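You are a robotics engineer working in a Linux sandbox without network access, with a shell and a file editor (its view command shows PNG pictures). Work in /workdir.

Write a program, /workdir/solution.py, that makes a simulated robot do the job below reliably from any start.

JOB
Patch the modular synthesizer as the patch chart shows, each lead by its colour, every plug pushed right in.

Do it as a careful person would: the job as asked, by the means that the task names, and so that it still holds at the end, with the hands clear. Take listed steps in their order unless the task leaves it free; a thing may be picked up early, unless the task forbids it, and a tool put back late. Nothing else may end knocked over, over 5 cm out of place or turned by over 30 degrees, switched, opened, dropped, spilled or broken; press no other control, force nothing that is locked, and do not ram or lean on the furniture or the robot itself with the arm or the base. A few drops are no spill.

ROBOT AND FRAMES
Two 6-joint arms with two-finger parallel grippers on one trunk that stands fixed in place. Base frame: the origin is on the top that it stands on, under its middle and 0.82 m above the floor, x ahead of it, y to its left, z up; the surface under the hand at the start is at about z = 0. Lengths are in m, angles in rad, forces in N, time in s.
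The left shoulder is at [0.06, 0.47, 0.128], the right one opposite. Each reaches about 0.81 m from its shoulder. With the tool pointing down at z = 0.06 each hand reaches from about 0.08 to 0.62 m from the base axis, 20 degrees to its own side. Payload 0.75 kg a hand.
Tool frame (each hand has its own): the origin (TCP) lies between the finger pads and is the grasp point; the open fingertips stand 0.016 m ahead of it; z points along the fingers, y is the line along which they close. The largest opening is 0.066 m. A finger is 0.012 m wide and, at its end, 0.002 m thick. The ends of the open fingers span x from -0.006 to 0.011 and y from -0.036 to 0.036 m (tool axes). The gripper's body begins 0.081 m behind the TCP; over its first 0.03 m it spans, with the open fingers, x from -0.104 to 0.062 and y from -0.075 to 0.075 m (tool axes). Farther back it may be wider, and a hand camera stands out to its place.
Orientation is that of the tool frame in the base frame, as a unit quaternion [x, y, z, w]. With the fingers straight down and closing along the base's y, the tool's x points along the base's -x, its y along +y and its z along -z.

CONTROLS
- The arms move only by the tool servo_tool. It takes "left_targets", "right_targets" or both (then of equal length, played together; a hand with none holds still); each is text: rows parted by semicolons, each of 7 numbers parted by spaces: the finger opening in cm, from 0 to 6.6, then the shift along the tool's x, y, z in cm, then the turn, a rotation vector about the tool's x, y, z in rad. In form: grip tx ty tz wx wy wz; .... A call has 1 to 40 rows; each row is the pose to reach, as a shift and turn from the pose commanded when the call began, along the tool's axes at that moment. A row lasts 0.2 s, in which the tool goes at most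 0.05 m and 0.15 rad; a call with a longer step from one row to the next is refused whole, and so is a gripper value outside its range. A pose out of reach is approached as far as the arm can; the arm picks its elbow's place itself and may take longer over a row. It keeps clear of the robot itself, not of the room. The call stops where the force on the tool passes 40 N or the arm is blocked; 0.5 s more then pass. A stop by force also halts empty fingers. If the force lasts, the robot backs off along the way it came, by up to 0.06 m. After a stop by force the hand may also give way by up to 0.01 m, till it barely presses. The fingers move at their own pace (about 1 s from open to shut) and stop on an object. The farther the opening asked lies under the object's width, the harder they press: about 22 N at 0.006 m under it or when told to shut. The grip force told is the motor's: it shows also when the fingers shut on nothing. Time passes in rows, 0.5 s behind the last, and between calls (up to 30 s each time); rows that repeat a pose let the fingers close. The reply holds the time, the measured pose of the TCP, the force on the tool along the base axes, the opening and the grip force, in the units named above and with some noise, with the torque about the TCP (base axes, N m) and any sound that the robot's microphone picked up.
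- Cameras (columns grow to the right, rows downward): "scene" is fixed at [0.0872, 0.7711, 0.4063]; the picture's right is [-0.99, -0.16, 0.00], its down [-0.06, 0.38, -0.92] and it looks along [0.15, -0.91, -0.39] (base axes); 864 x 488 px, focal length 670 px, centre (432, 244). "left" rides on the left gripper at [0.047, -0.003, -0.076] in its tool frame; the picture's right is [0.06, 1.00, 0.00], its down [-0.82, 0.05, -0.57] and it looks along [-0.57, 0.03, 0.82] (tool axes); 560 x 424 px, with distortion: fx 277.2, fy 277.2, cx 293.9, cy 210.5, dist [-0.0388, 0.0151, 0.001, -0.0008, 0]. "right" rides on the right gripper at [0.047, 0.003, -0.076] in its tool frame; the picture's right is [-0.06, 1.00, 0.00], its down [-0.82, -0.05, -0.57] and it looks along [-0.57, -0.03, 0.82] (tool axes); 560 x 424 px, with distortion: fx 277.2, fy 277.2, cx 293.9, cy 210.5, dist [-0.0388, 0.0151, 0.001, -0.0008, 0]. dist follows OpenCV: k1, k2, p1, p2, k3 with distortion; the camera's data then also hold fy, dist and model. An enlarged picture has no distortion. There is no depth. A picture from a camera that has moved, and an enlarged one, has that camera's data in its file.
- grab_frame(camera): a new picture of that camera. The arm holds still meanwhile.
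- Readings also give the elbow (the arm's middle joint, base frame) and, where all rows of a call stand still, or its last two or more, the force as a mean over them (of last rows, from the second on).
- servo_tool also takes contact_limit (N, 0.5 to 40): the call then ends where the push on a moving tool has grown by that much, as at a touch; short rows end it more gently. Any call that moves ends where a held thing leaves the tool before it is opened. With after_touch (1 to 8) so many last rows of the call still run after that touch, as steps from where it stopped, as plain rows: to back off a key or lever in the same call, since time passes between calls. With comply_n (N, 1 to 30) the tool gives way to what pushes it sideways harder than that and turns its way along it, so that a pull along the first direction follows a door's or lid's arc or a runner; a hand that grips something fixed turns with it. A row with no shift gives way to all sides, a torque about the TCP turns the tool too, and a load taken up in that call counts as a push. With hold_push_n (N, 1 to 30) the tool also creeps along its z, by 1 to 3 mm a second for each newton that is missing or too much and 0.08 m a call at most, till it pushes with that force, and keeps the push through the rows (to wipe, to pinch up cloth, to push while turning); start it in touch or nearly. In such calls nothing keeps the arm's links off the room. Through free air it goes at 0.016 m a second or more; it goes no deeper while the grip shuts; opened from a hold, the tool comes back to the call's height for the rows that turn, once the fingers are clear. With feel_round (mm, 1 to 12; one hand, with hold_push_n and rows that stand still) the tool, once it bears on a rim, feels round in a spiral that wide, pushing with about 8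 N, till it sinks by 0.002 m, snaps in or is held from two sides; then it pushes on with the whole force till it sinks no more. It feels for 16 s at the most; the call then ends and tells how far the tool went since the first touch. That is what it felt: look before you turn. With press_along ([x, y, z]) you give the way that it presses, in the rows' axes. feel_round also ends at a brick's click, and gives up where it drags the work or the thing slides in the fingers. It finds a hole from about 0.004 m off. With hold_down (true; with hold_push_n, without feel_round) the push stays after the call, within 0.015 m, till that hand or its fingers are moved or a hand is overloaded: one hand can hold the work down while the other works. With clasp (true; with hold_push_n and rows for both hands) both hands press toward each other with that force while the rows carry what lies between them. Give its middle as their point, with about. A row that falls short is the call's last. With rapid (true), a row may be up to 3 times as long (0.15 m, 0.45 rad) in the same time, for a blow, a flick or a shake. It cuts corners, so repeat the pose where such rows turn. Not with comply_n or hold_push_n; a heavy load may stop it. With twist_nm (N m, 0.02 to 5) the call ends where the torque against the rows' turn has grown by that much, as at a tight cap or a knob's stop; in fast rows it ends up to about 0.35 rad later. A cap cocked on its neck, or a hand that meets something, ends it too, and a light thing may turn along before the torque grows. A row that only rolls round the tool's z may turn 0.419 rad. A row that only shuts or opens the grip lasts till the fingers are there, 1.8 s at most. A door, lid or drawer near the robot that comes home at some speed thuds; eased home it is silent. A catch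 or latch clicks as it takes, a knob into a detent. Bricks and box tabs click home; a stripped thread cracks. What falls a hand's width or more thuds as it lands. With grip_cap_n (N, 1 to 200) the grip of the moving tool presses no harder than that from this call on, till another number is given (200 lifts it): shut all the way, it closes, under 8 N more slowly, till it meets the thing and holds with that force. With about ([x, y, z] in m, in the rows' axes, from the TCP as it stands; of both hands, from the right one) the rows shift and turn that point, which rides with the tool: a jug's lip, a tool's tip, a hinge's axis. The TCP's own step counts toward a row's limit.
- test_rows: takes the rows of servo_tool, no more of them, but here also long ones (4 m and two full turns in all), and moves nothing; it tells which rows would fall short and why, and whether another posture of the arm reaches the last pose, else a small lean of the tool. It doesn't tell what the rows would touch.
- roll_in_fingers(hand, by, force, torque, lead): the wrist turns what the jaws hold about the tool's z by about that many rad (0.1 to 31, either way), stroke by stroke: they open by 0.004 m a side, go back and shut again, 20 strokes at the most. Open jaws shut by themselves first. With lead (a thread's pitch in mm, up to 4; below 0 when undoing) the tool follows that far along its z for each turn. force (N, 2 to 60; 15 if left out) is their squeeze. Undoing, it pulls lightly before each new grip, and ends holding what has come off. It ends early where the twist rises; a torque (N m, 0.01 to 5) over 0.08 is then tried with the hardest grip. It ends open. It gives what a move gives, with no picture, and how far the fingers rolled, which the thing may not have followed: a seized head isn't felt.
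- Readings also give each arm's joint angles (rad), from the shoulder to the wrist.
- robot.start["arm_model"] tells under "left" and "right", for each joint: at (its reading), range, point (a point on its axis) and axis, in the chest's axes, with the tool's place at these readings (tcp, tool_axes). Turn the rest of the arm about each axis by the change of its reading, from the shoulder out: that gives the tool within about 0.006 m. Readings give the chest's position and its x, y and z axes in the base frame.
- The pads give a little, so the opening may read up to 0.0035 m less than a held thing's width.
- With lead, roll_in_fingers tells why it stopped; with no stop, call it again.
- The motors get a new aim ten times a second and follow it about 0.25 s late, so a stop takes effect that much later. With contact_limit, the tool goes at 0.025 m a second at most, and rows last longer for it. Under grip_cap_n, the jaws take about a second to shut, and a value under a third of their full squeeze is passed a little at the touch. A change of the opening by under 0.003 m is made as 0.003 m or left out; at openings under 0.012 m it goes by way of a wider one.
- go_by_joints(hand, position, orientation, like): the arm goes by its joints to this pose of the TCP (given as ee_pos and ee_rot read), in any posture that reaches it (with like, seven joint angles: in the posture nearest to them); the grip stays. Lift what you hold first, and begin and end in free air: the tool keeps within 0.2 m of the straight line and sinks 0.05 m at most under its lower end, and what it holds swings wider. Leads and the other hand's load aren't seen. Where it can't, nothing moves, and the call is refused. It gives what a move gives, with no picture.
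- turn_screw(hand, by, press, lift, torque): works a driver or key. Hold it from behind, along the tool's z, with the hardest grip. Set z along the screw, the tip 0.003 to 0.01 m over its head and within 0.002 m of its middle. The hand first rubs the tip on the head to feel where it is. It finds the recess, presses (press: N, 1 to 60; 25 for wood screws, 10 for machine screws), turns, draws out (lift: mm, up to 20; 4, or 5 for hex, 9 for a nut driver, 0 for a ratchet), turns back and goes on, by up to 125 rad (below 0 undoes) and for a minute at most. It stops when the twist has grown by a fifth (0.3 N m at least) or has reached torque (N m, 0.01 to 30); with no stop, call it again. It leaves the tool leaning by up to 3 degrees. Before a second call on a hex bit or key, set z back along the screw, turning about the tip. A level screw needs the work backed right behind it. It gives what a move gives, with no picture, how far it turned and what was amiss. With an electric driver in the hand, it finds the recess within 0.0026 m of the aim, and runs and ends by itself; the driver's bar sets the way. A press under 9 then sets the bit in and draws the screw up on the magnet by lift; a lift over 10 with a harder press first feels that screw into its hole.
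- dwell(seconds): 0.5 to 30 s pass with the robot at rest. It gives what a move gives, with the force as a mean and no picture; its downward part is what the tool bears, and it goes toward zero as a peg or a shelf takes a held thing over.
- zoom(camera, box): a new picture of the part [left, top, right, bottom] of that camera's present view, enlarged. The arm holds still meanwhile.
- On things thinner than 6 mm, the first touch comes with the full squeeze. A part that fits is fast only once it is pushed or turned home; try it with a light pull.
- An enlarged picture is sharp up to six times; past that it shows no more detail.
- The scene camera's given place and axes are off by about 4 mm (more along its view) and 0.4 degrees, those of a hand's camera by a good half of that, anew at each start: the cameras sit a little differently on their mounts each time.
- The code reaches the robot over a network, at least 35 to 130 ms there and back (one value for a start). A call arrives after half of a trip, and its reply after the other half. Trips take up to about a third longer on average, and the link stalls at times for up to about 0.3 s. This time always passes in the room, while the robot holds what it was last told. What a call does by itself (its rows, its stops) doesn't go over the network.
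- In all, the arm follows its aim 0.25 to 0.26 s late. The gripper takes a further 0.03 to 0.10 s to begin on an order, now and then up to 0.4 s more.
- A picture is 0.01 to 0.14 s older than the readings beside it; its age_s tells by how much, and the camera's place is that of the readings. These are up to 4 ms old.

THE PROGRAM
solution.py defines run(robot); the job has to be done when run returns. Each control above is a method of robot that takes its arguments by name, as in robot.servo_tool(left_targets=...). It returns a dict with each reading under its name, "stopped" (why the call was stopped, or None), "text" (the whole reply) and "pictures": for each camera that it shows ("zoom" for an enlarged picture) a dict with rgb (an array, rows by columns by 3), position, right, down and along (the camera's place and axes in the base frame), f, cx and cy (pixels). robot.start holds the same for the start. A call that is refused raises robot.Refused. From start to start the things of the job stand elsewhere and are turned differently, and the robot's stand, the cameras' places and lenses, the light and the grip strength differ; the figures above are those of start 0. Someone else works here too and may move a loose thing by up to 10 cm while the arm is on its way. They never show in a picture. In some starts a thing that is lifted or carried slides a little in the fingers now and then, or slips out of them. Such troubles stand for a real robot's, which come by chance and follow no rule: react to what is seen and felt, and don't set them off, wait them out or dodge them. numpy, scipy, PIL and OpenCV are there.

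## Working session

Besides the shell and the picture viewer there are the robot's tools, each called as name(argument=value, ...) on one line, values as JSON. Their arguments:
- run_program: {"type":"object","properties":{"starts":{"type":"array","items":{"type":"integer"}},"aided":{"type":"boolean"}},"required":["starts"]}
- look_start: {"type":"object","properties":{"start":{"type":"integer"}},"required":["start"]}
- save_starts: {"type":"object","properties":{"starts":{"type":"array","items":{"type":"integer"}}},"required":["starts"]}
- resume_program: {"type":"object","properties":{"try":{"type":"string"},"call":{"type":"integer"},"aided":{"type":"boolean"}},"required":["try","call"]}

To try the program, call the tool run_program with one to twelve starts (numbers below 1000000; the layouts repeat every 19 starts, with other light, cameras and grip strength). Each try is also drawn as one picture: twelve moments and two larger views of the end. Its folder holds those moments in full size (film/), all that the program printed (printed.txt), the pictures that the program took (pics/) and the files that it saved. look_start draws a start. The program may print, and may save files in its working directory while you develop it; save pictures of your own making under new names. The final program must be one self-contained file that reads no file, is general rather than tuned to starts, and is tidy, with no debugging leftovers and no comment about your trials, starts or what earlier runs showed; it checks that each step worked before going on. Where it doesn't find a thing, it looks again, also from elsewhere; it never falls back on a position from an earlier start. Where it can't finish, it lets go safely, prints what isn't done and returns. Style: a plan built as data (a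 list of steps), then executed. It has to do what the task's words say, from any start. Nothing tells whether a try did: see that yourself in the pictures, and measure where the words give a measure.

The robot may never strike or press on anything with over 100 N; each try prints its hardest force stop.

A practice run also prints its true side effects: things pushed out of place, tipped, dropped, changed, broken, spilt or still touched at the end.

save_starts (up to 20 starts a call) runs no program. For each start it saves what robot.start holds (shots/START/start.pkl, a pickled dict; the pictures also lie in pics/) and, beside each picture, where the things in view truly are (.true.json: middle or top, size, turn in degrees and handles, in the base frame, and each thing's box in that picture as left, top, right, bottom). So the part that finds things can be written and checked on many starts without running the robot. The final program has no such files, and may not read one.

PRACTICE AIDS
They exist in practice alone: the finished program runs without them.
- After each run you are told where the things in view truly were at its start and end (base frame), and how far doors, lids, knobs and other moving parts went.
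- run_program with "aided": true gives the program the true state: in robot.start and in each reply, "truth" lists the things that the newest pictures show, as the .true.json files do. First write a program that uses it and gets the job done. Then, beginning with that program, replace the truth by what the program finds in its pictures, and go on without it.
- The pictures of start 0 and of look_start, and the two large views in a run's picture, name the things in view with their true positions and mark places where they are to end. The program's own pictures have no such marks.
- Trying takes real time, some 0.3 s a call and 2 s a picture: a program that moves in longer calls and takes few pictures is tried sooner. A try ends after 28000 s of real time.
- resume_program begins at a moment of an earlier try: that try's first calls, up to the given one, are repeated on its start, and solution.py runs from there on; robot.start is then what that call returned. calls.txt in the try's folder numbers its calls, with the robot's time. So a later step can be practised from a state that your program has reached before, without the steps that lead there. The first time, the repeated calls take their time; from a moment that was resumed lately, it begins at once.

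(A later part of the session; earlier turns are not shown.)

```bash
cd /workdir; cat src/d_plug.py src/e_chart.py
```

```text
# ---------------------------------------------------------------- seeing plugs

# A plug's pose is a pair: the middle of its shoulder, where the pin leaves the barrel, and the
# way its pin points.
PIN, BARREL, RELIEF, BARREL_RADIUS = 0.0135, 0.024, 0.0095, 0.005
FLANK = np.r_[np.c_[np.linspace(0.001, 0.022, 15), np.full(15, BARREL_RADIUS)],
              np.c_[np.linspace(0.0255, 0.0325, 6), np.linspace(0.0037, 0.0029, 6)]]


def middle_of(plug):
    return plug[0] - plug[1] * BARREL / 2


def to_world(pose, plug):
    return pose[0] + apply(pose[1], plug[0]), apply(pose[1], plug[1])


def to_tool(pose, plug):
    return (plug[0] - pose[0]) @ pose[1], plug[1] @ pose[1]


def chroma(rgb, white):
    """Colours as complex numbers: the angle is the hue and the length the saturation."""
    balanced = rgb / white * white.mean()
    arrow = balanced @ np.exp(2j * np.pi * np.arange(3) / 3)
    top = balanced.max(-1)
    return arrow / (np.abs(arrow) + 1e-6) * (top - balanced.min(-1)) / (top + 4)


def likeness(view, colour):
    """How much each pixel has of a colour: about 1 on a lead of that colour."""
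    if not hasattr(view, "chroma"):
        view.chroma = chroma(cv2.GaussianBlur(view.rgb.astype(np.float32), (0, 0), 0.8), view.white)
    ratio = view.chroma / colour
    tolerance = 0.2 if 0 < np.angle(colour) % (2 * np.pi) < 1.2 else 0.4
    return (np.minimum(np.abs(ratio), 1.1) * np.exp(-(np.angle(ratio) / tolerance) ** 4)).astype(np.float32)


def outline(plug, eye):
    """Points on the outline of a plug's coloured part as seen from `eye`, and the outward ways."""
    shoulder, axis = plug
    sight = unit(shoulder - eye)
    side, ahead, slant = unit(np.cross(axis, sight)), unit(axis - (axis @ sight) * sight), axis @ sight
    bulge = np.cross(side, axis) * np.sign(np.cross(side, axis) @ ahead + 1e-9)
    points = [shoulder - FLANK[:, :1] * axis + sign * FLANK[:, 1:] * side for sign in (1, -1)]
    ways = [np.tile(sign * side, (len(FLANK), 1)) for sign in (1, -1)]
    for back, radius, sines, sign in ((0.0, BARREL_RADIUS, (0.1, 0.3, 0.45, 0.55, 0.65, 0.75, 0.85), 1),
                                      (BARREL, 0.0047, (0.9,), -1), (BARREL + RELIEF, 0.0028, (0.8,), -1)):
        sin = np.r_[sines, np.negative(sines)][:, None]
        cos = sign * np.sqrt(1 - sin ** 2)
        points.append(shoulder - back * axis + radius * (sin * side + cos * bulge))
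        ways.append(sin * abs(slant) * side + cos * ahead)
    points, ways = np.vstack(points), np.vstack(ways)
    rays = unit(points - eye)
    return points, unit(ways - np.sum(ways * rays, 1, keepdims=True) * rays)


def in_sight(view, points):
    """Which points lie in the picture and behind no part of either hand."""
    back = unit(view.place - points)
    seen = view.shows(view.project(points), 2)
    for pose, opening in view.hands:
        seen &= ~gripper(opening).blocks(into(pose, points + 0.001 * back), into(pose, view.place - 0.025 * back))
    return seen


def edges(view, image, points, ways, reach):
    """How far outward of each point the colour ends, and how clearly."""
    steps = np.linspace(-reach, reach, 41)
    profile = ndimage.gaussian_filter1d(view.sample(image, points[:, None] + steps[:, None] * ways[:, None]), 1.5, axis=1)
    fall = np.maximum(-np.gradient(profile, axis=1), 0)
    peak = np.argmax(fall * np.exp(-(steps / reach) ** 2), axis=1)
    near = fall * (np.abs(steps - steps[peak, None]) <= max(reach / 4, 0.0003))
    return near @ steps / (near.sum(1) + 1e-9), near.sum(1)


def fit_plug(views, colour, guess, doubt=(0.01, 0.5), reach=0.003):
    """Fit a plug's outline to the views, starting from a guess that is off by about `doubt`.

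    Returns the pose as the first view places it and, for each view, the share of the outline in
    sight that was found.  The other cameras may be out of place by their `slack`.
    """
    images, plug = [likeness(view, colour) for view in views], guess
    size = 6 + 4 * len(views)
    slacks = [1e-5] + [view.slack for view in views[1:]]
    spread = np.r_[np.repeat(doubt, 3), np.c_[slacks, slacks, slacks, np.full(len(views), 6e-5)].ravel()]
    slack = np.zeros((len(views), 4))
    for reach in (reach, reach, 0.6 * reach, 0.0012, 0.0008, 0.0008):
        centre, rows, misses, clear, owner = middle_of(plug), [], [], [], []
        for i, (view, image) in enumerate(zip(views, images)):
            points, ways = outline(plug, view.place)
            seen = in_sight(view, points)
            points, ways = points[seen], ways[seen]
            block = np.zeros((len(points), size))
            block[:, :6] = np.c_[ways, np.cross(points - centre, ways)]
            block[:, 6 + 4 * i:10 + 4 * i] = np.c_[ways, np.ones(len(ways))]
            found, clarity = edges(view, image, points + slack[i, :3], ways, reach) if seen.any() else ([], [])
            rows.append(block)
            misses.append(found + ways @ slack[i, :3])
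            clear.append(clarity)
            owner.append(np.full(len(points), i))
        rows, misses, clear, owner = np.vstack(rows), np.concatenate(misses), np.concatenate(clear) > 0.2, np.concatenate(owner)
        back = np.r_[middle_of(guess) - centre, np.cross(plug[1], guess[1]), np.zeros(size - 6)]
        weight = clear * 1.0
        for scale in (reach / 2, reach / 4, reach / 6):
            info = rows.T @ (rows * weight[:, None]) / scale ** 2 + np.diag(spread ** -2.0)
            x = np.linalg.solve(info, rows.T @ (misses * weight) / scale ** 2 + back / spread ** 2)
            weight = clear / (1 + ((rows @ x - misses) / scale) ** 2) ** 2
        axis, slack = turn(x[3:6]) @ plug[1], x[6:].reshape(-1, 4)
        plug = centre + x[:3] + axis * BARREL / 2, axis
    good = clear & (np.abs(rows @ x - misses) < 0.0003)
    return plug, np.array([good[owner == i].sum() / max(np.sum(owner == i), 20) for i in range(len(views))])


# Places on and beside a plug, as (behind the shoulder, aside), and what their colour counts for it.
PATTERN = np.array([(0.001 * back, 0.001 * side, weight) for backs, sides, weight in (
    ((2, 7, 12, 17, 22), (-3.3, 3.3), 0.07), ((12, 27, 31, 36), (0,), 0.075),
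    ((2, 7, 12, 17, 22), (-7.5, 7.5), -0.06), ((29, 34), (-5.8, 5.8), -0.06), ((-5, -9), (-2.5, 0, 2.5), -0.07))
    for back in backs for side in sides])


def plug_scores(views, images, middles, axes):
    """How well the two best views show plugs at these poses: up to 1."""
    scores = []
    for view, image in zip(views, images):
        sides = unit(np.cross(axes, middles - view.place))
        points = (middles[:, None] + (BARREL / 2 - PATTERN[:, :1]) * axes[:, None] + PATTERN[:, 1:2] * sides[:, None])
        scores.append(view.sample(image, points) @ PATTERN[:, 2])
    second, first = np.sort(scores, 0)[-2:]
    return 0.7 * second + 0.3 * first


def search_plugs(views, colour, near, within):
    """The poses at which two or more views show a plug of this colour near a point, best first."""
    rng, images, found = np.random.default_rng(0), [likeness(view, colour) for view in views], []
    ways = unit(rng.normal(size=(150, 3)) * [1, 1, 0.7])
    for view, image in zip(views, images):
        radius = BARREL_RADIUS * view.focal[0] / norm(near - view.place)
        thick = cv2.GaussianBlur(image, (0, 0), 0.9 * radius)
        peaks = np.argwhere((thick == ndimage.maximum_filter(thick, int(3 * radius) + 1)) & (thick > 0.36))
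        for v, u in sorted(peaks, key=lambda peak: -thick[tuple(peak)])[:6]:
            line = view.place + np.arange(0.06, 0.6, 0.003)[:, None] * view.rays([[u, v]])
            line = line[(line[:, 2] > 0.002) & (norm(line - near) < within)]
            if len(line):
                line = line[np.sort([w.sample(i, line[None])[0] for w, i in zip(views, images)], 0)[-2] > 0.3][:200]
            if len(line) == 0:
                continue
            middles, axes = np.repeat(line, len(ways), 0), np.tile(ways, (len(line), 1))
            for size in (1.0, 0.6, 0.35, 0.2, 0.0):
                scores = plug_scores(views, images, middles, axes)
                best = np.repeat(np.argsort(-scores)[:20], 40)
                middles = middles[best] + size * rng.normal(0, 0.003, (len(best), 3))
                axes = unit(axes[best] + size * rng.normal(0, 0.25, (len(best), 3)))
            found.append((scores.max(), (middles[0] + axes[0] * BARREL / 2, axes[0])))
    plugs = []
    for score, plug in sorted(found, key=lambda item: -item[0]):
        if score > 0.58 and all(norm(middle_of(plug) - middle_of(other)) > 0.011 for other in plugs):
            plugs.append(plug)
    return plugs


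def measure_plug(views, colour, guess):
    """The exact pose of a plug that is about at `guess`; None if the views don't show one there."""
    def refined(start):
        return fit_plug(views, colour, fit_plug(views, colour, start, (0.004, 0.15), 0.004)[0], (0.004, 0.15))

    plug, found = refined(guess)
    if np.sort(found)[-2] < 0.6:
        others = [refined(start) for start in search_plugs(views, colour, middle_of(guess), 0.03)[:2]]
        plug, found = max(others + [(plug, found)], key=lambda fit: np.sort(fit[1])[-2:].sum())
    return plug if np.sort(found)[-2] > 0.3 and found.max() > 0.5 else None


# ---------------------------------------------------------------- the chart

HUES = {"red": 0, "orange": 25, "yellow": 52, "green": 130, "cyan": 185, "blue": 225, "purple": 280, "pink": 330}


def name_of(colour):
    return min(HUES, key=lambda name: abs(wrap(np.angle(colour) - np.radians(HUES[name]))))


def chart_discs(view):
    """The pixels of the discs that stand for the jacks on the chart: {jack: pixel}."""
    paper = cv2.GaussianBlur((view.rgb / view.white).min(2).astype(np.float32), (0, 0), 0.8)

    def around(radius):
        shifts = radius * np.exp(1j * np.arange(16) * np.pi / 8)
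        return np.array([cv2.warpAffine(paper, np.array([[1, 0, s.real], [0, 1, s.imag]]), paper.shape[::-1])
                         for s in shifts])

    score = np.max([1 - around(0.55 * r).max(0) / (np.sort(around(1.5 * r), 0)[4] + 0.05) for r in (3.5, 4.5, 6, 8)], 0)
    score = cv2.GaussianBlur(score, (0, 0), 1.0)
    pixels = np.argwhere((score == ndimage.maximum_filter(score, 11)) & (score > 0.3))[:, ::-1].astype(float)
    right, down = view.axes[:, :2].T @ -Y, view.axes[:, :2].T @ -unit([0.5, 0, 1])

    def is_basis(a, b):
        return 20 < norm(a) < 90 and 0.4 < norm(b) / norm(a) < 1 and min(unit(a) @ unit(right), unit(b) @ unit(down)) > 0.8

    found = find_grid(pixels, is_basis) if len(pixels) >= 16 else {}
    if len(found) < len(JACKS):
        return {}
    nodes = np.array(list(found), float)
    mapping = cv2.findHomography(nodes, pixels[list(found.values())])[0]
    return dict(zip(found, cv2.perspectiveTransform(nodes[None], mapping)[0]))


def read_patch(view, discs):
    """The leads that the chart shows, as (colour, jack, jack); None if its discs don't pair up."""
    smooth = cv2.GaussianBlur(view.rgb.astype(np.float32), (0, 0), 1.0)
    colours = {jack: chroma(smooth[round(v), round(u)], view.white) for jack, (u, v) in discs.items()}
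    jacks = sorted(jack for jack in colours if abs(colours[jack]) > 0.3)
    partner = {a: min((b for b in jacks if b != a), key=lambda b: abs(np.angle(colours[a] / colours[b])), default=None)
               for a in jacks}
    if not jacks or any(partner.get(b) != a or abs(np.angle(colours[a] / colours[b])) > 0.2 for a, b in partner.items()):
        return None
    return [((colours[a] + colours[b]) / 2, a, b) for a, b in partner.items() if a < b]


def meeting_point(places, rays):
    """The point nearest to some lines."""
    across = np.eye(3) - rays[:, :, None] * rays[:, None]
    return np.linalg.solve(across.sum(0), apply(across, places).sum(0))


def chart_corners(readings):
    """The corners of a box round the chart, from its discs as seen in several views."""
    places = np.array([view.place for view, _ in readings])
    discs = np.array([meeting_point(places, np.array([view.rays([pixels[jack]])[0] for view, pixels in readings]))
                      for jack in JACKS])
    across, down, _ = np.linalg.lstsq(np.c_[np.array(list(JACKS)), np.ones(len(JACKS))], discs, rcond=None)[0]
    back = unit(np.cross(across, down))
    return discs.mean(0) + box((-3.8, 3.8), (-4.2, 5.0), (-0.003, 0.08)) @ np.array([across, down, back])
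```

```bash
cd /workdir; cat src/f_room.py
```

```text
# ---------------------------------------------------------------- holds

# A hold is a plug's pose in the tool frame.  The plug lies across the middle of the pads.
PAD = np.array([0.0033, 0.0, 0.0115])
ON_PIN, ON_FRONT, ON_BARREL, ON_REAR = -0.0085, 0.003, 0.013, 0.018
UPRIGHT = 0.44
AJAR, WIDE = 0.024, 0.066
CORD = 0.3


def hold_at(slant, behind):
    """The plug slanted from the fingers' way towards the camera, gripped so far behind its shoulder."""
    axis = spin(Y, slant) @ UP
    return PAD + axis * np.asarray(behind)[..., None], axis


def slant_and_behind(hold):
    return np.arctan2(hold[1][0], hold[1][2]), (hold[0] - PAD) @ hold[1]


def is_upright(hold):
    """Whether a plug held so can be pushed home."""
    slant, behind = slant_and_behind(hold)
    return 0.2 < slant < 0.75 and 0.0085 < behind < 0.021


def frame_of(axis, aside):
    y = unit(aside - dot(aside, axis)[..., None] * axis)
    return np.stack([np.cross(y, axis), y, axis], -1)


def grasp_pose(plug, hold, roll):
    """The tool's pose that holds a plug so; at rolls of 0 and pi the fingers close level."""
    rot = frame_of(plug[1], np.cross(UP, plug[1]) + 1e-6 * Y) @ spin(UP, roll) @ undo(frame_of(hold[1], Y))
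    return plug[0] - apply(rot, hold[0]), rot


def aim(plug, hold, rot):
    """The pose nearest to the axes `rot` that holds a plug so."""
    rot = turn(np.cross(rot @ hold[1], plug[1])) @ rot
    rot = turn(np.cross(rot @ hold[1], plug[1])) @ rot
    return plug[0] - rot @ hold[0], rot


def backed(pose, way):
    return pose[0] - way * pose[1][..., 2], pose[1]


def tail_of(plug):
    """The point up to which the cord goes on straight."""
    return plug[0] - plug[1] * (BARREL + RELIEF + 0.03)


def along_plug(plug, backs=(0.001, 0.006, 0.012, 0.018, 0.023, 0.03)):
    return plug[0] - np.array(backs)[:, None] * plug[1]


# ---------------------------------------------------------------- planning

def cheapest(costs, extra, tries=150):
    """The index with the least cost plus extra cost, and that sum; the extra cost is slow to reckon."""
    best, least = None, np.inf
    for i in np.argsort(np.nan_to_num(costs, nan=np.inf))[:tries]:
        if not costs[i] < least:
            break
        total = costs[i] + extra(i)
        if total < least:
            best, least = i, total
    return best, least


def unless(condition):
    return np.where(condition, 0.0, np.inf)


def strain(hand, q):
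    """The cost of a posture: near to the arm's limits, twisted, or far from the present one."""
    room = hand.chain.room(q)
    return (unless(room > 0.08) + 3 * beyond(0.35, room) + 0.5 * beyond(np.abs(q[..., 3]), 1.5)
            + 0.06 * np.abs(q - hand.joints()).sum(-1))


def hand_gap(hand, q, opening, other):
    """How far a hand stays from the other one, given as its posture and opening."""
    pose, other_pose = hand.chain.true_pose(q), hand.other.chain.true_pose(other[0])
    arm, other_arm = hand.chain.forearm(q), hand.other.chain.forearm(other[0])
    return np.min([gripper(opening).gap(pose, gripper(other[1]), other_pose),
                   gripper(opening).distance(into(pose, other_arm)).min(-1) - 0.045,
                   gripper(other[1]).distance(into(other_pose, arm)).min(-1) - 0.045,
                   norm(arm[..., None, :] - other_arm).min((-1, -2)) - 0.09], 0)


class Room:
    """What the hands keep clear of: the mat, boxes, balls (place and radius) and, if they can, cords."""
    TRUNK = np.array([[0, 0, z, 0.07] for z in np.arange(0, 0.6, 0.04)])

    def __init__(self):
        self.rng = np.random.default_rng(0)
        self.boxes, self.balls = Body([box((0.1, 0.6), (-0.3, 0.2), (0, 0.07))]), self.TRUNK
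        self.cords = np.zeros((0, 3))

    def furnish(self, panel, chart, jacks):
        """Set up the synthesizer, the chart's corners, and plugs in these jacks."""
        case = panel.world(box(HALF_CASE[0] * np.array([-1, 1]), HALF_CASE[1] * np.array([-1, 1]), (-PANEL_Z, 0)))
        self.boxes = Body([case] + ([] if chart is None else [chart]))
        plugs = [np.r_[panel.jack(jack) + z * UP, 0.0055] for jack in jacks for z in np.arange(0.004, 0.04, 0.007)]
        self.balls = np.vstack([self.TRUNK, np.c_[case, np.zeros(8)], np.c_[panel.world(KNOBS), np.full(6, 0.009)], *plugs])

    def gap(self, hand, q, opening, floor=MAT_Z):
        """How far a hand and the plug in it stay from everything hard."""
        pose, body = hand.chain.true_pose(q), gripper(opening)
        points = out_of(pose, body.points)
        return np.min([points[..., 2].min(-1) - floor, self.boxes.distance(points).min(-1),
                       self.boxes.distance(hand.chain.forearm(q)).min(-1) - 0.045,
                       (body.distance(into(pose, self.balls[:, :3])) - self.balls[:, 3]).min(-1)], 0)

    def brush(self, hand, q, opening, margin=0.005):
        """How deep a hand gets among the cords."""
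        if len(self.cords) == 0:
            return np.zeros(np.shape(q)[:-1])
        return beyond(margin, gripper(opening).distance(into(hand.chain.true_pose(q), self.cords)).min(-1))

    def hidden(self, view, points):
        """The share of some points that a view doesn't show."""
        rays = unit(view.place - points)
        seen = in_sight(view, points) & ~self.boxes.blocks(points + 0.004 * rays, view.place)
        balls = np.vstack([self.balls, np.c_[self.cords, np.full(len(self.cords), 0.003)]])
        offsets = balls[:, None, :3] - points
        ahead = dot(offsets, rays)
        passes = norm(offsets - ahead[..., None] * rays) < balls[:, 3:] + 0.002
        passes &= (ahead > 0.0) & (ahead < norm(view.place - points)) & (norm(offsets[..., :2]) > 0.008)
        return 1 - np.mean(seen & ~passes.any(0))

    def route(self, hand, goal, anchor=None):
        """A clear path of postures to `goal`; None if none is found.

        `anchor` is where the cord of a plug in the hand is fast.
        """
        chain, start, other = hand.chain, hand.joints(), (hand.other.joints(), hand.other.opening())
        opening, ends = max(hand.opening(), round(hand.grip, 3)), chain.true_pose(np.array([start, goal]))

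        def raised(z):
            return list(chain.true_joints(np.maximum(ends[0], [-9, -9, z]), ends[1]))

        def gaps(q):
            return np.minimum(self.gap(hand, q, opening), hand_gap(hand, q, opening, other))

        options = [[]] + [raised(z) for z in (0.13, 0.17, 0.21, 0.25, 0.29, 0.33)]
        middle, rot = chain.true_pose((start + goal) / 2)
        for _ in range(40):
            via = chain.true_joints(middle + self.rng.normal([0, 0.1 * chain.shoulder[1], 0.05], 0.07), rot)
            first, last = raised(self.rng.uniform(0.1, 0.3))
            options.append([first, via, last] if self.rng.random() < 0.6 else [via])
        paths = []
        for vias in options:
            stops = [start] + [via for via in vias if chain.room(via) > 0.02] + [goal]
            paths.append(np.vstack([np.linspace(a, b, int(np.abs((b - a) * [2, 2, 2, 1, 1, 0.9]).max() / 0.12) + 2)[1:]
                                    for a, b in zip(stops, stops[1:]) if np.abs(b - a).max() > 1e-3] or [goal]))
        at_start, at_goal = gaps(np.array([start, goal]))
        if at_goal < 0:
            return None

        def extra(i):
            pose = chain.true_pose(paths[i])
            needed = np.minimum(0.035 if hand.hold else 0.02, np.minimum(
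                at_start + 0.2 * norm(pose[0] - ends[0][0]), at_goal + 0.2 * norm(pose[0] - ends[0][1]))) - 0.003
            taut = 0.0 if anchor is None else beyond(norm(tail_of(to_world(pose, hand.hold)) - anchor).max(), CORD - 0.08)
            if np.any(gaps(paths[i]) < needed):
                return np.inf
            return 8 * self.brush(hand, paths[i], opening, 0.02).sum() + 100 * taut

        best, _ = cheapest(np.array([0.02 * len(path) for path in paths]), extra)
        return None if best is None else paths[best]

    def viewpoint(self, hand, points, distances, along=-UP, unlike=(), apart=0.5, other=None):
        """A posture from which a hand sees some points: about `along`, and `apart` from the sights `unlike`.

        `other` gives the postures that the other hand will take meanwhile, and its opening.
        """
        n, rng = 5000, self.rng
        rot = tool_axes(rng.uniform(-np.pi, np.pi, n), rng.uniform(-1.1, 1.1, n), rng.uniform(-0.7, 0.7, n))
        sights = apply(rot, unit(rng.uniform([-0.7, -0.05, 1], [-0.1, 0.05, 1], (n, 3))))
        ranges = rng.uniform(*distances, n)
        q = hand.chain.true_joints(points.mean(0) - sights * ranges[:, None] - rot @ hand.mount[0], rot)
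        costs = strain(hand, q) + 2 * (1 - sights @ along) + 4 * (ranges - distances[0])
        for sight in unlike:
            costs += 5 * beyond(apart, np.arccos(np.minimum(np.abs(sights @ sight), 1)))
        busy = hand.other.hold is not None
        postures, width = other or (np.array([hand.other.joints() if busy else hand.other.parked]), hand.other.opening())

        def extra(i):
            if self.gap(hand, q[i], WIDE) < 0.03 or hand_gap(hand.other, postures, width, (q[i], WIDE)).min() < 0.03:
                return np.inf
            hidden = self.hidden(hand.imagine(q[i], WIDE, (postures[0], width)), points)
            return 8 * hidden + 30 * self.brush(hand, q[i], WIDE, 0.025)

        best, cost = cheapest(costs, extra, 250)
        return (None, np.inf) if best is None else (q[best], cost)

    def plan_setting(self, hand, hold, place, toward):
        """The pose at which a hand has a plug home at `place`, with its cord going off `toward` a point."""
        p, rot = grasp_pose((place, -UP), hold, np.arange(72) * np.pi / 36)
        q, above = hand.chain.true_joints(p, rot), hand.chain.true_joints(p + 0.07 * UP, rot)
        out = hand.chain.true_joints(*backed((p, rot), 0.05))
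        costs = (np.max([strain(hand, posture) for posture in (q, above, out)], 0)
                 + 0.4 * unit(rot[:, :2, 0]) @ unit((toward - place)[:2]) + 0.4)

        def extra(i):
            gap = self.gap(hand, np.array([q[i], out[i], (q[i] + above[i]) / 2]), 0.019).min()
            hidden = self.hidden(hand.imagine(q[i], 0.009, (hand.other.parked, WIDE)), along_plug((place, -UP)))
            return unless(gap > 0.0005) + 150 * beyond(0.006, gap) + 20 * self.brush(hand, q[i], 0.01) + hidden

        best, cost = cheapest(costs, extra)
        return (None, np.inf) if best is None else ((p[best], rot[best]), cost)

    def plan_grasp(self, hand, plug, setting_costs):
        """How a hand best takes a loose plug: the hold, the pose, the hand that will set it, the cost."""
        slants = np.r_[UPRIGHT, 0.62, np.radians(np.r_[-120:-44:15, 45:121:15])]
        slant, behind, roll = box(slants, (ON_PIN, ON_FRONT, ON_BARREL, ON_REAR), np.arange(24) * np.pi / 12).T
        holds = hold_at(slant, behind)
        p, rot = grasp_pose(plug, holds, roll)
        q, before = hand.chain.true_joints(p, rot), hand.chain.true_joints(*backed((p, rot), 0.05))
        upright = (np.abs(slant - 0.5) < 0.2) & (behind == ON_BARREL)
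        itself = setting_costs[hand.name] + np.where(upright, 0.0, 1.0)
        passed = setting_costs[hand.other.name] + np.select([behind == ON_PIN, behind == ON_FRONT], [0.6, 1.2], 2.0)
        costs = (np.maximum(strain(hand, q), strain(hand, before)) + np.minimum(itself, passed)
                 + unless(rot[:, 2, 2] < -0.3) + 1.5 * (1 + rot[:, 2, 2]) + 2 * np.abs(rot[:, 2, 1])
                 + np.where(upright, 0.0, np.abs(np.cos(slant))) + 0.3 * (behind != ON_BARREL))
        floor = min(MAT_Z, middle_of(plug)[2] - BARREL_RADIUS) - 0.003

        def extra(i):
            gap = self.gap(hand, np.array([q[i], (q[i] + before[i]) / 2, before[i]]), AJAR, floor).min()
            return unless(gap > 0.0008) + 300 * beyond(0.003, gap) + 20 * self.brush(hand, q[i], AJAR)

        i, cost = cheapest(costs, extra, 400)
        if i is None:
            return None, None, None, np.inf
        return (holds[0][i], holds[1][i]), (p[i], rot[i]), hand if itself[i] < passed[i] else hand.other, cost

    def meetings(self, giver, holds):
        """The ways in which the other hand can take the plug: hold, pose in the giver's frame, cost."""
        taker, ways, rest = giver.other, [], (np.zeros(3), np.eye(3))
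        body, points = gripper(AJAR), along_plug(giver.hold)
        for hold, cost in holds:
            p, rot = grasp_pose(giver.hold, hold, np.arange(24) * np.pi / 12)
            gaps = np.min([body.gap(backed((p, rot), a), body, backed(rest, b))
                           for a, b in ((0, 0), (0.025, 0), (0, 0.025))], 0)
            for i in np.flatnonzero(gaps > 0.001):
                before = backed((p[i], rot[i]), 0.03)
                views = [copy.copy(hand.lens) for hand in (giver, taker)]
                for view, hand, pose in zip(views, (giver, taker), (rest, before)):
                    view.place, view.axes = hand.camera_at(*pose)
                    view.hands = [(rest, giver.opening()), (before, AJAR)]
                seen = min(np.mean(in_sight(view, outline(giver.hold, view.place)[0])) for view in views)
                alike = abs(np.prod([unit(points.mean(0) - view.place) for view in views], 0).sum())
                ways.append((hold, (p[i], rot[i]), cost + 250 * beyond(0.006, gaps[i]) + 4 * beyond(0.6, seen)
                             + 5 * beyond(alike, 0.75)))
        return ways

    def plan_meeting(self, giver, holds, source, target, anchor):
        """Where the hands meet on the way from `source` to `target`: the giver's posture, the taker's pose and hold."""
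        taker, ways, n, rng = giver.other, self.meetings(giver, holds), 200000, self.rng
        if not ways:
            return None
        way = rng.integers(len(ways), size=n)
        rot = Rotation.from_quat(rng.normal(size=(n, 4))).as_matrix()
        taker_rot = rot @ np.array([pose[1] for _, pose, _ in ways])[way]
        keep = np.maximum(rot[:, 2, 2], taker_rot[:, 2, 2]) < 0.05
        way, rot, taker_rot = way[keep], rot[keep], taker_rot[keep]
        p = rng.uniform([0.17, target[1] - 0.2, 0.11], [0.42, target[1] + 0.2, 0.3], (len(way), 3))
        pose = p + apply(rot, np.array([pose[0] for _, pose, _ in ways])[way]), taker_rot
        q, taking = giver.chain.true_joints(p, rot), taker.chain.true_joints(*pose)
        plug = to_world((p, rot), giver.hold)
        cord_way = unit((source if anchor is None else anchor) - tail_of(plug))
        costs = (np.array([cost for _, _, cost in ways])[way] + strain(giver, q) + strain(taker, taking)
                 + 0.06 * np.abs(q - giver.joints()).sum(1) + 0.7 * (2 + rot[:, 2, 2] + taker_rot[:, 2, 2])
                 + 0.4 * (1 + dot(cord_way, plug[1])) + 3 * (norm(p - source) + norm(p - target)))
        if is_upright(holds[0][0]):
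            costs += 0.6 * (1 - dot(taker_rot[:, :, 0], unit(UP - plug[1] * plug[1][:, 2:])))
        if anchor is not None:
            costs += 60 * beyond(norm(tail_of(plug) - anchor), CORD - 0.13)

        def extra(i):
            after = giver.chain.true_joints(*backed((p[i], rot[i]), 0.05))
            before = taker.chain.true_joints(*backed((pose[0][i], taker_rot[i]), 0.06))
            if min(giver.chain.room(after), taker.chain.room(before)) < 0.05:
                return np.inf
            gap = min(self.gap(giver, q[i], AJAR), self.gap(taker, taking[i], AJAR))
            return (unless(gap > 0.035) + unless(hand_gap(giver, q[i], AJAR, (taking[i], AJAR)) > 0.0)
                    + 40 * (self.brush(giver, q[i], AJAR, 0.03) + self.brush(taker, taking[i], AJAR, 0.03)))

        i, self.cost = cheapest(costs, extra, 300)
        return None if i is None else (q[i], (pose[0][i], taker_rot[i]), ways[way[i]][0])
```

```bash
cd /workdir; head -c 29000 src/g_job.py
```

```text
# ---------------------------------------------------------------- the job

STIFFNESS = np.array([200.0, 215.0, 230.0, 70.0, 60.0, 10.0])
HOME_WITHIN = 0.0011
TRIES = 8


class Lead:
    """A patch lead: its colour, its two jacks, and where a loose plug of it was last."""

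    def __init__(self, colour, *jacks):
        self.colour, self.name, self.jacks, self.place = colour, name_of(colour), list(jacks), None


def passes_over(lead, jack):
    a, b = (JACKS[key] for key in lead.jacks)
    return norm(np.linspace(a, b, 20) - JACKS[jack]).min() < 0.02


def arch(a, b):
    """Points of a cord that stands between two plugs."""
    span, angles = norm(a - b), np.linspace(0, np.pi, 30)[:, None]
    return (a + b) / 2 + np.cos(angles) * (a - b) / 2 + UP * (BARREL + RELIEF + np.sin(angles) * (CORD - 0.57 * span) / 2)


def patch_of(centre, half):
    """A few points that span a level patch."""
    return centre + box(half[0] * np.linspace(-1, 1, 5), half[1] * np.linspace(-1, 1, 5), (0,))


class Job:
    def __init__(self, robot):
        self.link, self.room = Link(robot), Room()
        self.hands = left, right = [Hand(self.link, name) for name in HANDS]
        left.other, right.other = right, left
        for hand in self.hands:
            hand.parked = hand.chain.true_joints(np.array([0.3, 0.9 * hand.chain.shoulder[1], 0.25]), tool_axes(np.pi))
        self.panel, self.chart, self.leads = None, None, []
        self.plugged, self.home = {}, set()

    # ---- moving and looking

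    def go(self, hand, q, anchor=None):
        """Take a hand to a posture by a clear way; an empty other hand makes room if need be."""
        other = hand.other
        near = other.hold is None and hand_gap(hand, q, hand.opening(), (other.joints(), other.opening())) < 0.02
        path = None if near else self.room.route(hand, q, anchor)
        if path is None and other.hold is None and np.abs(other.joints() - other.parked).max() > 0.1:
            self.park(other)
            path = self.room.route(hand, q, anchor)
        if path is None:
            raise Trouble(f"the {hand.name} hand finds no clear way")
        hand.follow(path)
        hand.rest()

    def park(self, hand):
        path = self.room.route(hand, hand.parked)
        if path is None:
            raise Trouble(f"the {hand.name} hand finds no way out")
        hand.follow(path)

    def go_to_see(self, hands, points, distances, **wishes):
        """Take the best placed of some empty hands to where it sees these points."""
        options = [(*self.room.viewpoint(hand, points, distances, **wishes), hand) for hand in hands]
        q, _, hand = min(options, key=lambda option: option[1])
        if q is None:
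            raise Trouble(f"no hand can look at {np.round(points.mean(0), 2)}")
        hand.grip = WIDE
        self.go(hand, q)
        return hand

    def views_of(self, hands, points, distances, width=None, **wishes):
        """Pictures of some points, one after the other, each from a new side."""
        sights, middle = [], points.mean(0)
        while True:
            hand = self.go_to_see(hands, points, distances, unlike=sights, **wishes)
            view = hand.look(middle, width) if width else hand.look()
            sights.append(unit(middle - view.place))
            yield view

    def refurnish(self):
        self.room.furnish(self.panel, self.chart, self.plugged)
        arches = [arch(*map(self.panel.jack, lead.jacks)) for lead in self.leads if set(lead.jacks) <= set(self.plugged)]
        self.room.cords = np.vstack(arches + [np.zeros((0, 3))])

    def anchor(self, lead):
        """Where a lead's cord is fast, once one of its plugs is in."""
        for jack in lead.jacks:
            if jack in self.home:
                return tail_of((self.panel.jack(jack), -UP))
        return None

    # ---- getting to know the place

    def calibrate(self):
        """Find the panel, and fit both arms' errors to views of it."""
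        calibration = Calibration(dict(zip(HANDS, self.hands)))
        for hand in self.hands:
            hand.grip = WIDE
        self.park(self.hands[0])
        for x, y, z in ((0.24, -0.1, 0.26), (0.28, 0.0, 0.3), (0.28, -0.2, 0.3), (0.22, 0.1, 0.3), (0.33, -0.1, 0.3)):
            hand = self.hands[y < 0.05]
            self.go(hand, hand.chain.true_joints(np.array([x, y, z]), tool_axes(np.pi, 0.25)))
            if calibration.add(hand.look()):
                break
        else:
            raise Trouble("the synthesizer is not to be seen")
        self.room.furnish(calibration.panel, None, [])
        for hand in self.hands[::-1]:
            self.park(hand.other)
            good = 0
            for q in calibration.viewpoints(hand, 8):
                self.go(hand, q)
                good += calibration.add(hand.look())
            if good < 5:
                raise Trouble(f"the {hand.name} camera can't make out the panel")
        self.panel = calibration.panel
        self.refurnish()

    def read_chart(self):
        """Read the leads off the chart, which leans behind the synthesizer, until two views agree."""
        frame, readings, patches = np.array([Y, unit([0.6, 0, 0.8]), unit([0.8, 0, -0.6])]), [], []
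        middle, sights = self.panel.centre + [0.29, 0.0, 0.07], []
        for shift in (0.0, 0.0, 0.1, -0.1, 0.0, 0.05, -0.05, 0.17, -0.17):
            points = middle + box(np.linspace(-0.13, 0.13, 7) + shift * (not readings), (-0.05, 0, 0.05), (0,)) @ frame
            view = self.go_to_see(self.hands, points, (0.38, 0.46), along=frame[2], unlike=sights, apart=0.35).look()
            discs = chart_discs(view)
            patch = read_patch(view, discs) if discs else None
            if patch:
                ray = view.rays([np.mean(list(discs.values()), 0)])[0]
                middle = view.place + ray * ((middle - view.place) @ frame[2]) / (ray @ frame[2])
                sights.append(ray)
                readings.append((view, discs))
                patches.append([jacks for _, *jacks in patch])
                if patches.count(patches[-1]) >= 2:
                    self.chart, self.leads = chart_corners(readings), [Lead(*lead) for lead in patch]
                    return self.refurnish()
        raise Trouble("the chart can't be read")

    def zones(self):
        """The middles of the patches in which leads may lie."""
        around = [(0, 0.23), (0, -0.23), (0, 0), (-0.15, 0.1), (-0.15, -0.1), (0.13, 0.1), (0.13, -0.1), (0, 0.38), (0, -0.38)]
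        return self.panel.world(np.c_[around, np.full(len(around), 0.02 - PANEL_Z)])

    def survey(self):
        """See on which side each lead lies."""
        for middle in self.zones()[:2]:
            views = list(itertools.islice(self.views_of(self.hands, patch_of(middle, (0.14, 0.04)), (0.27, 0.36)), 2))
            for lead in self.leads:
                for plug in search_plugs(views, lead.colour, middle, 0.25)[:1]:
                    lead.place = middle_of(plug)

    def find_panel(self):
        """Find the synthesizer again where it has been moved."""
        free = [hand for hand in self.hands if hand.hold is None]
        for view in itertools.islice(self.views_of(free, patch_of(self.panel.centre, HALF_CASE + 0.03), (0.33, 0.42)), 4):
            panel = refine_panel(view, guess_panel(view, self.panel))
            if panel:
                self.panel = panel
                return self.refurnish()
        raise Trouble("the synthesizer is not to be seen")

    def check_panel(self, hand):
        """Make sure that the synthesizer is still in its place."""
        before, panel = self.panel, refine_panel(hand.look(), self.panel)
        if panel is None:
            self.find_panel()
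            return False
        if norm(panel.world(GRID) - before.world(GRID)).max() > 0.0015:
            self.panel = panel
            self.refurnish()
        return True

    # ---- taking a plug

    def locate(self, lead):
        """The loose plugs of a lead."""
        anchor = self.anchor(lead)
        places = [] if lead.place is None else [lead.place]
        if anchor is not None:
            way = (anchor - places[0]) * [1, 1, 0] if places else 0 * UP
            places = [place + unit(way) * beyond(norm(way), 0.17) for place in places] + [anchor * [1, 1, 0.4]]
        zones = self.zones()
        places += list(zones[np.argsort(norm(zones - places[0]))] if places else zones)
        for place in places:
            views = []
            for view in itertools.islice(self.views_of(self.hands, patch_of(place, (0.07, 0.07)), (0.24, 0.34)), 3):
                views.append(view)
                plugs = search_plugs(views, lead.colour, place, 0.25) if len(views) > 1 else []
                plugs = [plug for plug in plugs
                         if all(norm(middle_of(plug) - middle_of((self.panel.jack(jack), -UP))) > 0.012 for jack in self.plugged)]
                if plugs:
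                    return plugs[:2]
        raise Trouble(f"no loose {lead.name} plug is to be seen")

    def setting_costs(self, lead, jack):
        hold, place = hold_at(UPRIGHT, ON_BARREL), self.panel.jack(jack)
        return {hand.name: self.room.plan_setting(hand, hold, place, self.cord_goal(lead))[1] for hand in self.hands}

    def cord_goal(self, lead):
        anchor = self.anchor(lead)
        return lead.place if anchor is None else anchor

    def pick_up(self, lead, jack):
        """Take a loose plug of a lead; returns the hand that holds it and the hand that is to set it."""
        plugs = self.locate(lead)
        lead.place = middle_of(plugs[0])
        costs = self.setting_costs(lead, jack)
        options = [(self.room.plan_grasp(hand, plug, costs), hand, plug) for hand in self.hands for plug in plugs]
        (hold, pose, _, _), hand, plug = min(options, key=lambda option: option[0][-1])
        if hold is None:
            raise Trouble(f"the {lead.name} plug lies where no hand can take it")
        lead.place = middle_of(plug)
        sight = unit(lead.place - hand.camera_at(*backed(pose, 0.05))[0])
        self.go_to_see([hand], along_plug(plug), (0.15, 0.26), unlike=[sight], apart=0.6)
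        views = [hand.look(lead.place, 0.1)]
        hand.grip = AJAR + 0.016
        self.go(hand, hand.chain.true_joints(*backed(pose, 0.05)))
        views.append(hand.look(lead.place, 0.1))
        plug = measure_plug(views, lead.colour, plug)
        if plug is None:
            raise Trouble(f"the {lead.name} plug is no longer where it was seen")
        hold, pose, setter, _ = self.room.plan_grasp(hand, plug, costs)
        if hold is None:
            raise Trouble(f"the {hand.name} hand can't take the {lead.name} plug")
        hand.grip = AJAR
        self.go(hand, hand.chain.true_joints(*backed(pose, 0.04)))
        self.close_on(hand, hold, pose)
        p, rot = hand.pose()
        hand.move(*backed((p + 0.02 * UP, rot), 0.03))
        self.check_held(hand)
        return hand, setter

    def close_on(self, hand, hold, pose):
        """Go in along the fingers and grip a plug."""
        hand.move(*backed(pose, 0.009))
        hand.settle(*backed(pose, 0.009), 0.0015, PAD, 2)
        hand.move(*pose, pace=0.004)
        hand.settle(*pose, 0.0007, PAD, 3)
        hand.rest()
        hand.set_grip(0.0)
        hand.hold = hold
        self.check_held(hand)

    def check_held(self, hand):
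        if not 0.0008 < hand.read("width") < 0.0115:
            raise Trouble(f"the {hand.name} hand has no plug in its fingers")

    def see_held(self, hand, lead):
        """Measure the plug in a hand with both cameras."""
        guess = to_world(hand.pose(), hand.hold)
        views = [eye.look(middle_of(guess), 0.08) for eye in (hand, hand.other)]
        return self.fit_held(hand, lead, views)

    def fit_held(self, hand, lead, views):
        pose = views[0].tcp, views[0].tool_axes
        plug = measure_plug(views, lead.colour, to_world(pose, hand.hold))
        if plug is None:
            raise Trouble(f"the {lead.name} plug can't be made out in the {hand.name} hand")
        hand.hold = to_tool(pose, plug)
        return plug

    def hand_over(self, giver, setter, lead, jack):
        """Pass the plug to the other hand, in the hold that leads soonest to the setter's upright one."""
        taker, anchor = giver.other, self.anchor(lead)
        choices = [[(hold_at(sign * slant, behind), cost) for sign in (1, -1) for slant, cost in ((np.pi / 2, 0.0), (2.1, 0.2))]
                   for behind in (ON_PIN, ON_FRONT)]
        if taker is setter:
            choices.insert(0, [(hold_at(UPRIGHT, ON_BARREL), 0.0), (hold_at(UPRIGHT, ON_REAR), 0.7)])
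        meetings = (self.room.plan_meeting(giver, holds, lead.place, self.panel.jack(jack), anchor) for holds in choices)
        meeting = next(filter(None, meetings), None)
        if meeting is None:
            raise Trouble("the hands find no way to meet")
        q, pose, hold = meeting
        self.go(giver, q, anchor)
        self.check_held(giver)
        taker.grip = AJAR
        self.go(taker, taker.chain.true_joints(*backed(pose, 0.06)))
        taker.move(*backed(pose, 0.03))
        taker.rest()
        pose = aim(self.see_held(giver, lead), hold, pose[1])
        if gripper(AJAR).gap(pose, gripper(giver.opening()), giver.pose()) < 0.0:
            taker.move(*backed(taker.pose(), 0.05))
            raise Trouble("the plug has shifted in the fingers")
        self.close_on(taker, hold, pose)
        self.let_go(giver, AJAR, 0.035)
        self.check_held(taker)
        self.see_held(taker, lead)
        giver.move(*backed(giver.pose(), 0.02))
        return taker

    def let_go(self, hand, opening, way):
        hand.set_grip(opening)
        hand.hold = None
        hand.move(*backed(hand.pose(), way))
        hand.rest()

    # ---- setting a plug

    def jack_views(self, hand, jack):
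        """Both cameras' views of a jack, made to agree, and the jack's place as this hand sees it."""
        place = self.panel.jack(jack)
        views, shifts = [eye.look(place + 0.017 * UP, 0.1) for eye in (hand, hand.other)], []
        for view in views:
            rings = self.panel.rings(view, 0.0025)
            rings = {jack: rings[jack]} if jack in rings else rings
            shifts.append(np.median([view.on_level([pixel], PANEL_Z)[0] - self.panel.jack(key)
                                     for key, pixel in rings.items()], 0) if rings else None)
        known = [shift for shift in shifts if shift is not None]
        if len(known) == 2:
            views[1].place = views[1].place + known[0] - known[1]
        return views, place + (known[0] if known else 0.0)

    def set_plug(self, hand, lead, jack):
        """Bring an upright plug over its jack and push it home."""
        watcher = hand.other
        for _ in range(3):
            place = self.panel.jack(jack)
            pose, _ = self.room.plan_setting(hand, hand.hold, place, self.cord_goal(lead))
            if pose is None:
                raise Trouble(f"the {hand.name} hand can't reach jack {jack}")
            p, rot = pose
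            self.go(hand, hand.chain.true_joints(p + 0.07 * UP, rot), self.anchor(lead))
            self.check_held(hand)
            self.watch(hand, pose, place)
            if self.check_panel(watcher) and norm(self.panel.jack(jack) - place) < 0.004:
                break
        else:
            raise Trouble("the synthesizer is not where it was")
        for _ in range(4):
            hand.move(p + 0.021 * UP, rot, pace=0.015)
            hand.settle(p + 0.021 * UP, rot, 0.0015, hand.hold[0], 2)
            hand.rest()
            self.check_held(hand)
            views, place = self.jack_views(hand, jack)
            self.fit_held(hand, lead, views)
            if not is_upright(hand.hold):
                hand.move(p + 0.07 * UP, rot)
                raise Trouble("the plug has shifted in the fingers")
            p, rot = aim((place, -UP), hand.hold, rot)
            if self.enter(hand, p, rot):
                break
        else:
            hand.move(p + 0.07 * UP, rot)
            raise Trouble(f"the pin doesn't find jack {jack}")
        self.push_home(hand, lead, jack, place, rot)

    def watch(self, hand, pose, place):
        """Place the other hand's camera so that it sees a plug go into its jack."""
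        p, rot = pose
        postures = hand.chain.true_joints(np.array([p + 0.02 * UP, p, p + 0.07 * UP, backed(pose, 0.05)[0]]), rot)
        points = np.vstack([along_plug((place + 0.02 * UP, -UP)), along_plug((place, -UP))[:3]])
        level = unit((place - hand.other.chain.shoulder) * [1, 1, 0])
        self.go_to_see([hand.other], points, (0.17, 0.36), along=unit(level - 0.9 * UP), apart=1.0,
                       unlike=[unit(place + 0.03 * UP - hand.camera_at(p + 0.02 * UP, rot)[0])], other=(postures, 0.012))

    def height(self, hand, p, rot):
        """How far the plug in a hand is above where the pose (p, rot) has it."""
        return (to_world(hand.pose(), hand.hold)[0] - to_world((p, rot), hand.hold)[0])[2]

    def enter(self, hand, p, rot):
        """Slip the pin into the jack, wiggling if it sticks at the rim; tells whether it is in."""
        hand.move(p + 0.016 * UP, rot, pace=0.003)
        hand.settle(p + 0.016 * UP, rot, [0.0004, 0.0004, 0.0012], hand.hold[0], 4)
        lead = hand.lead.copy()
        for shift in 0.0012 * np.array([0 * X, X, -X, Y, -Y]):
            hand.move(p + shift + 0.009 * UP, rot, pace=0.002)
            hand.lead = lead.copy()
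            if self.height(hand, p, rot) < 0.0105:
                return True
        return False

    def push(self, hand, p, rot, forces):
        """Push straight down.  The soft joints would push askew, so each is wound up by its share."""
        pad, side = hand.hold[0] - hand.hold[1] * slant_and_behind(hand.hold)[1], np.zeros(3)
        for force in forces:
            q = hand.chain.true_joints(p + beyond(self.height(hand, p, rot), 0.003) * UP, rot)
            wind = hand.chain.jacobian(q, hand.hold[0]).T @ (side - force * UP) / STIFFNESS
            hand.servo([hand.chain.read_pose(q + hand.lead[:, 0] + hand.lead[:, 1] * hand.way + wind)] * 3)
            now, axes = hand.pose()
            side[:2] -= 600 * (now + axes @ pad - p - rot @ pad)[:2]
            if force >= 8 and self.height(hand, p, rot) < 0.0:
                break
        hand.rest()

    def push_home(self, hand, lead, jack, place, rot):
        """Push a plug that is in its jack until it is seen to be home, and let it go."""
        self.plugged[jack] = lead
        for forces in ((0, 2, 4, 6, 8, 10, 12), (4, 8, 11, 14), (6, 10, 14, 17)):
            self.push(hand, *aim((place, -UP), hand.hold, rot), forces)
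            views, _ = self.jack_views(hand, jack)
            plug = self.fit_held(hand, lead, views)
            if plug[0][2] < PANEL_Z + HOME_WITHIN or slant_and_behind(hand.hold)[1] < 0.007:
                break
        self.let_go(hand, 0.019, 0.04)
        self.refurnish()
        views, _ = self.jack_views(hand, jack)
        hand.move(hand.pose()[0] + 0.03 * UP, rot)
        self.judge(lead, jack, measure_plug(views, lead.colour, (plug[0], -UP)))

    def judge(self, lead, jack, plug):
        """Note whether a plug as measured is home in its jack."""
        off = None if plug is None else plug[0] - self.panel.jack(jack)
        if off is None or norm(off[:2]) > 0.003 or off[2] > HOME_WITHIN:
            raise Trouble(f"the {lead.name} plug is not seen to be home in jack {jack}")
        self.home.add(jack)

    def press_again(self, lead, jack):
        """Look at a jack in which a plug was left, and push that home if it stands out."""
        place = self.panel.jack(jack)
        level, views, plug = -np.sign(place[1]) * Y, [], None
        for view in itertools.islice(self.views_of(self.hands, along_plug((place, -UP)), (0.17, 0.3), 0.1,
                                                   along=unit(level - UP), apart=0.8), 4):
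            views.append(view)
            plug = measure_plug(views, lead.colour, (place + 0.002 * UP, -UP)) if len(views) > 1 else None
            if plug is not None:
                break
        if plug is None or norm((plug[0] - place)[:2]) > 0.004:
            self.plugged.pop(jack)
            self.find_panel()
            raise Trouble(f"jack {jack} has no plug in it")
        if plug[0][2] < PANEL_Z + HOME_WITHIN:
            return self.judge(lead, jack, plug)
        hold, plug = hold_at(UPRIGHT, ON_BARREL), (plug[0], -UP)
        self.room.furnish(self.panel, self.chart, set(self.plugged) - {jack})
        options = [(*self.room.plan_setting(hand, hold, place, self.cord_goal(lead)), hand) for hand in self.hands]
        pose, _, hand = min(options, key=lambda option: option[1])
        if pose is None:
            raise Trouble(f"no hand can reach jack {jack}")
        hand.grip = AJAR
        self.go(hand, hand.chain.true_joints(*backed(pose, 0.05)))
        self.watch(hand, pose, place)
        self.close_on(hand, hold, aim(plug, hold, pose[1]))
        views, place = self.jack_views(hand, jack)
        self.fit_held(hand, lead, views)
        self.push_home(hand, lead, jack, place, pose[1])

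    def lay_down(self, hand, lead):
        """Put the plug in a hand down on a free spot near by, and let it go."""
        n, rng, anchor = 4000, self.room.rng, self.anchor(lead)
        rot = tool_axes(rng.uniform(-np.pi, np.pi, n), rng.uniform(-0.9, 0.9, n))
        p = hand.pose()[0] * [1, 1, 0] + rng.uniform([-0.2, -0.25, 0.02], [0.2, 0.25, 0.06], (n, 3))
        plug, q = to_world((p, rot), hand.hold), hand.chain.true_joints(p, rot)
        lowest = np.minimum(plug[0] + PIN * plug[1], plug[0] - (BARREL + RELIEF) * plug[1])[:, 2]
        costs = (strain(hand, q) + unless(lowest > MAT_Z + 0.005) + 40 * middle_of(plug)[:, 2] + 3 * norm(p - lead.place)
                 + (0.0 if anchor is None else 60 * beyond(norm(tail_of(plug) - anchor), CORD - 0.12)))
        i, _ = cheapest(costs, lambda i: unless(self.room.gap(hand, q[i], AJAR, -0.02) > 0.025)
                        + unless(self.room.gap(hand, q[i], AJAR) > 0.002), 600)
        if i is not None:
            self.go(hand, q[i], anchor)
        lead.place = hand.pose()[0]
        self.let_go(hand, AJAR, 0.04)

    def recover(self, lead, jack, give_up):
        """After trouble: free each hand that has no plug or is in a jack; lay the plug down if asked."""
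        for hand in sorted(self.hands, key=lambda hand: hand.hold is not None):
            if hand.grip > 0.0:
                continue
            if jack in self.plugged or hand.hold is None or not 0.0008 < hand.read("width") < 0.0115 or hand.other.hold:
                lead.place = lead.place if hand.other.hold else hand.pose()[0] * [1, 1, 0] + 0.03 * UP
                self.let_go(hand, AJAR if jack not in self.plugged else 0.019, 0.04)
            elif give_up:
                self.lay_down(hand, lead)
        self.refurnish()

    def plug_in(self, lead, jack):
        """Get a plug of a lead home in a jack."""
        setter, failures = None, 0
        for _ in range(TRIES):
            try:
                if jack in self.plugged:
                    return self.press_again(lead, jack)
                hand = next((hand for hand in self.hands if hand.hold), None)
                if hand is None:
                    failures = 0
                    hand, setter = self.pick_up(lead, jack)
                for _ in range(4):
                    if hand is setter and is_upright(hand.hold):
                        return self.set_plug(hand, lead, jack)
                    hand = self.hand_over(hand, setter, lead, jack)
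                raise Trouble("the plug doesn't come upright")
            except Trouble as trouble:
                say(f"{lead.name} lead, jack {jack}: {trouble}")
                failures += 1
                self.recover(lead, jack, failures >= 3)
        self.recover(lead, jack, True)
        raise Trouble(f"the {lead.name} lead is not home in jack {jack}")

    def withdraw(self):
        """Take both hands clear."""
        for hand in self.hands:
            self.park(hand)

    # ---- the plan

    def patch_steps(self):
        """Leads that would lie over other leads' jacks come last; of each, the nearer jack first."""
        steps, left = [], list(self.leads)
        while left:
            lead = min(left, key=lambda lead: (
                sum(passes_over(lead, jack) for other in left if other is not lead for jack in other.jacks),
                0.0 if lead.place is None else -min(norm(self.panel.jack(jack) - lead.place) for jack in lead.jacks)))
            left.remove(lead)
            if lead.place is not None:
                lead.jacks.sort(key=lambda jack: norm(self.panel.jack(jack) - lead.place))
            steps += [("plug_in", lead, jack) for jack in lead.jacks]
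        return steps


def execute(job, plan):
    for action, *arguments in plan:
        getattr(job, action)(*arguments)


def run(robot):
    job = Job(robot)
    execute(job, [("calibrate",), ("read_chart",), ("survey",)])
    execute(job, job.patch_steps() + [("withdraw",)])
```

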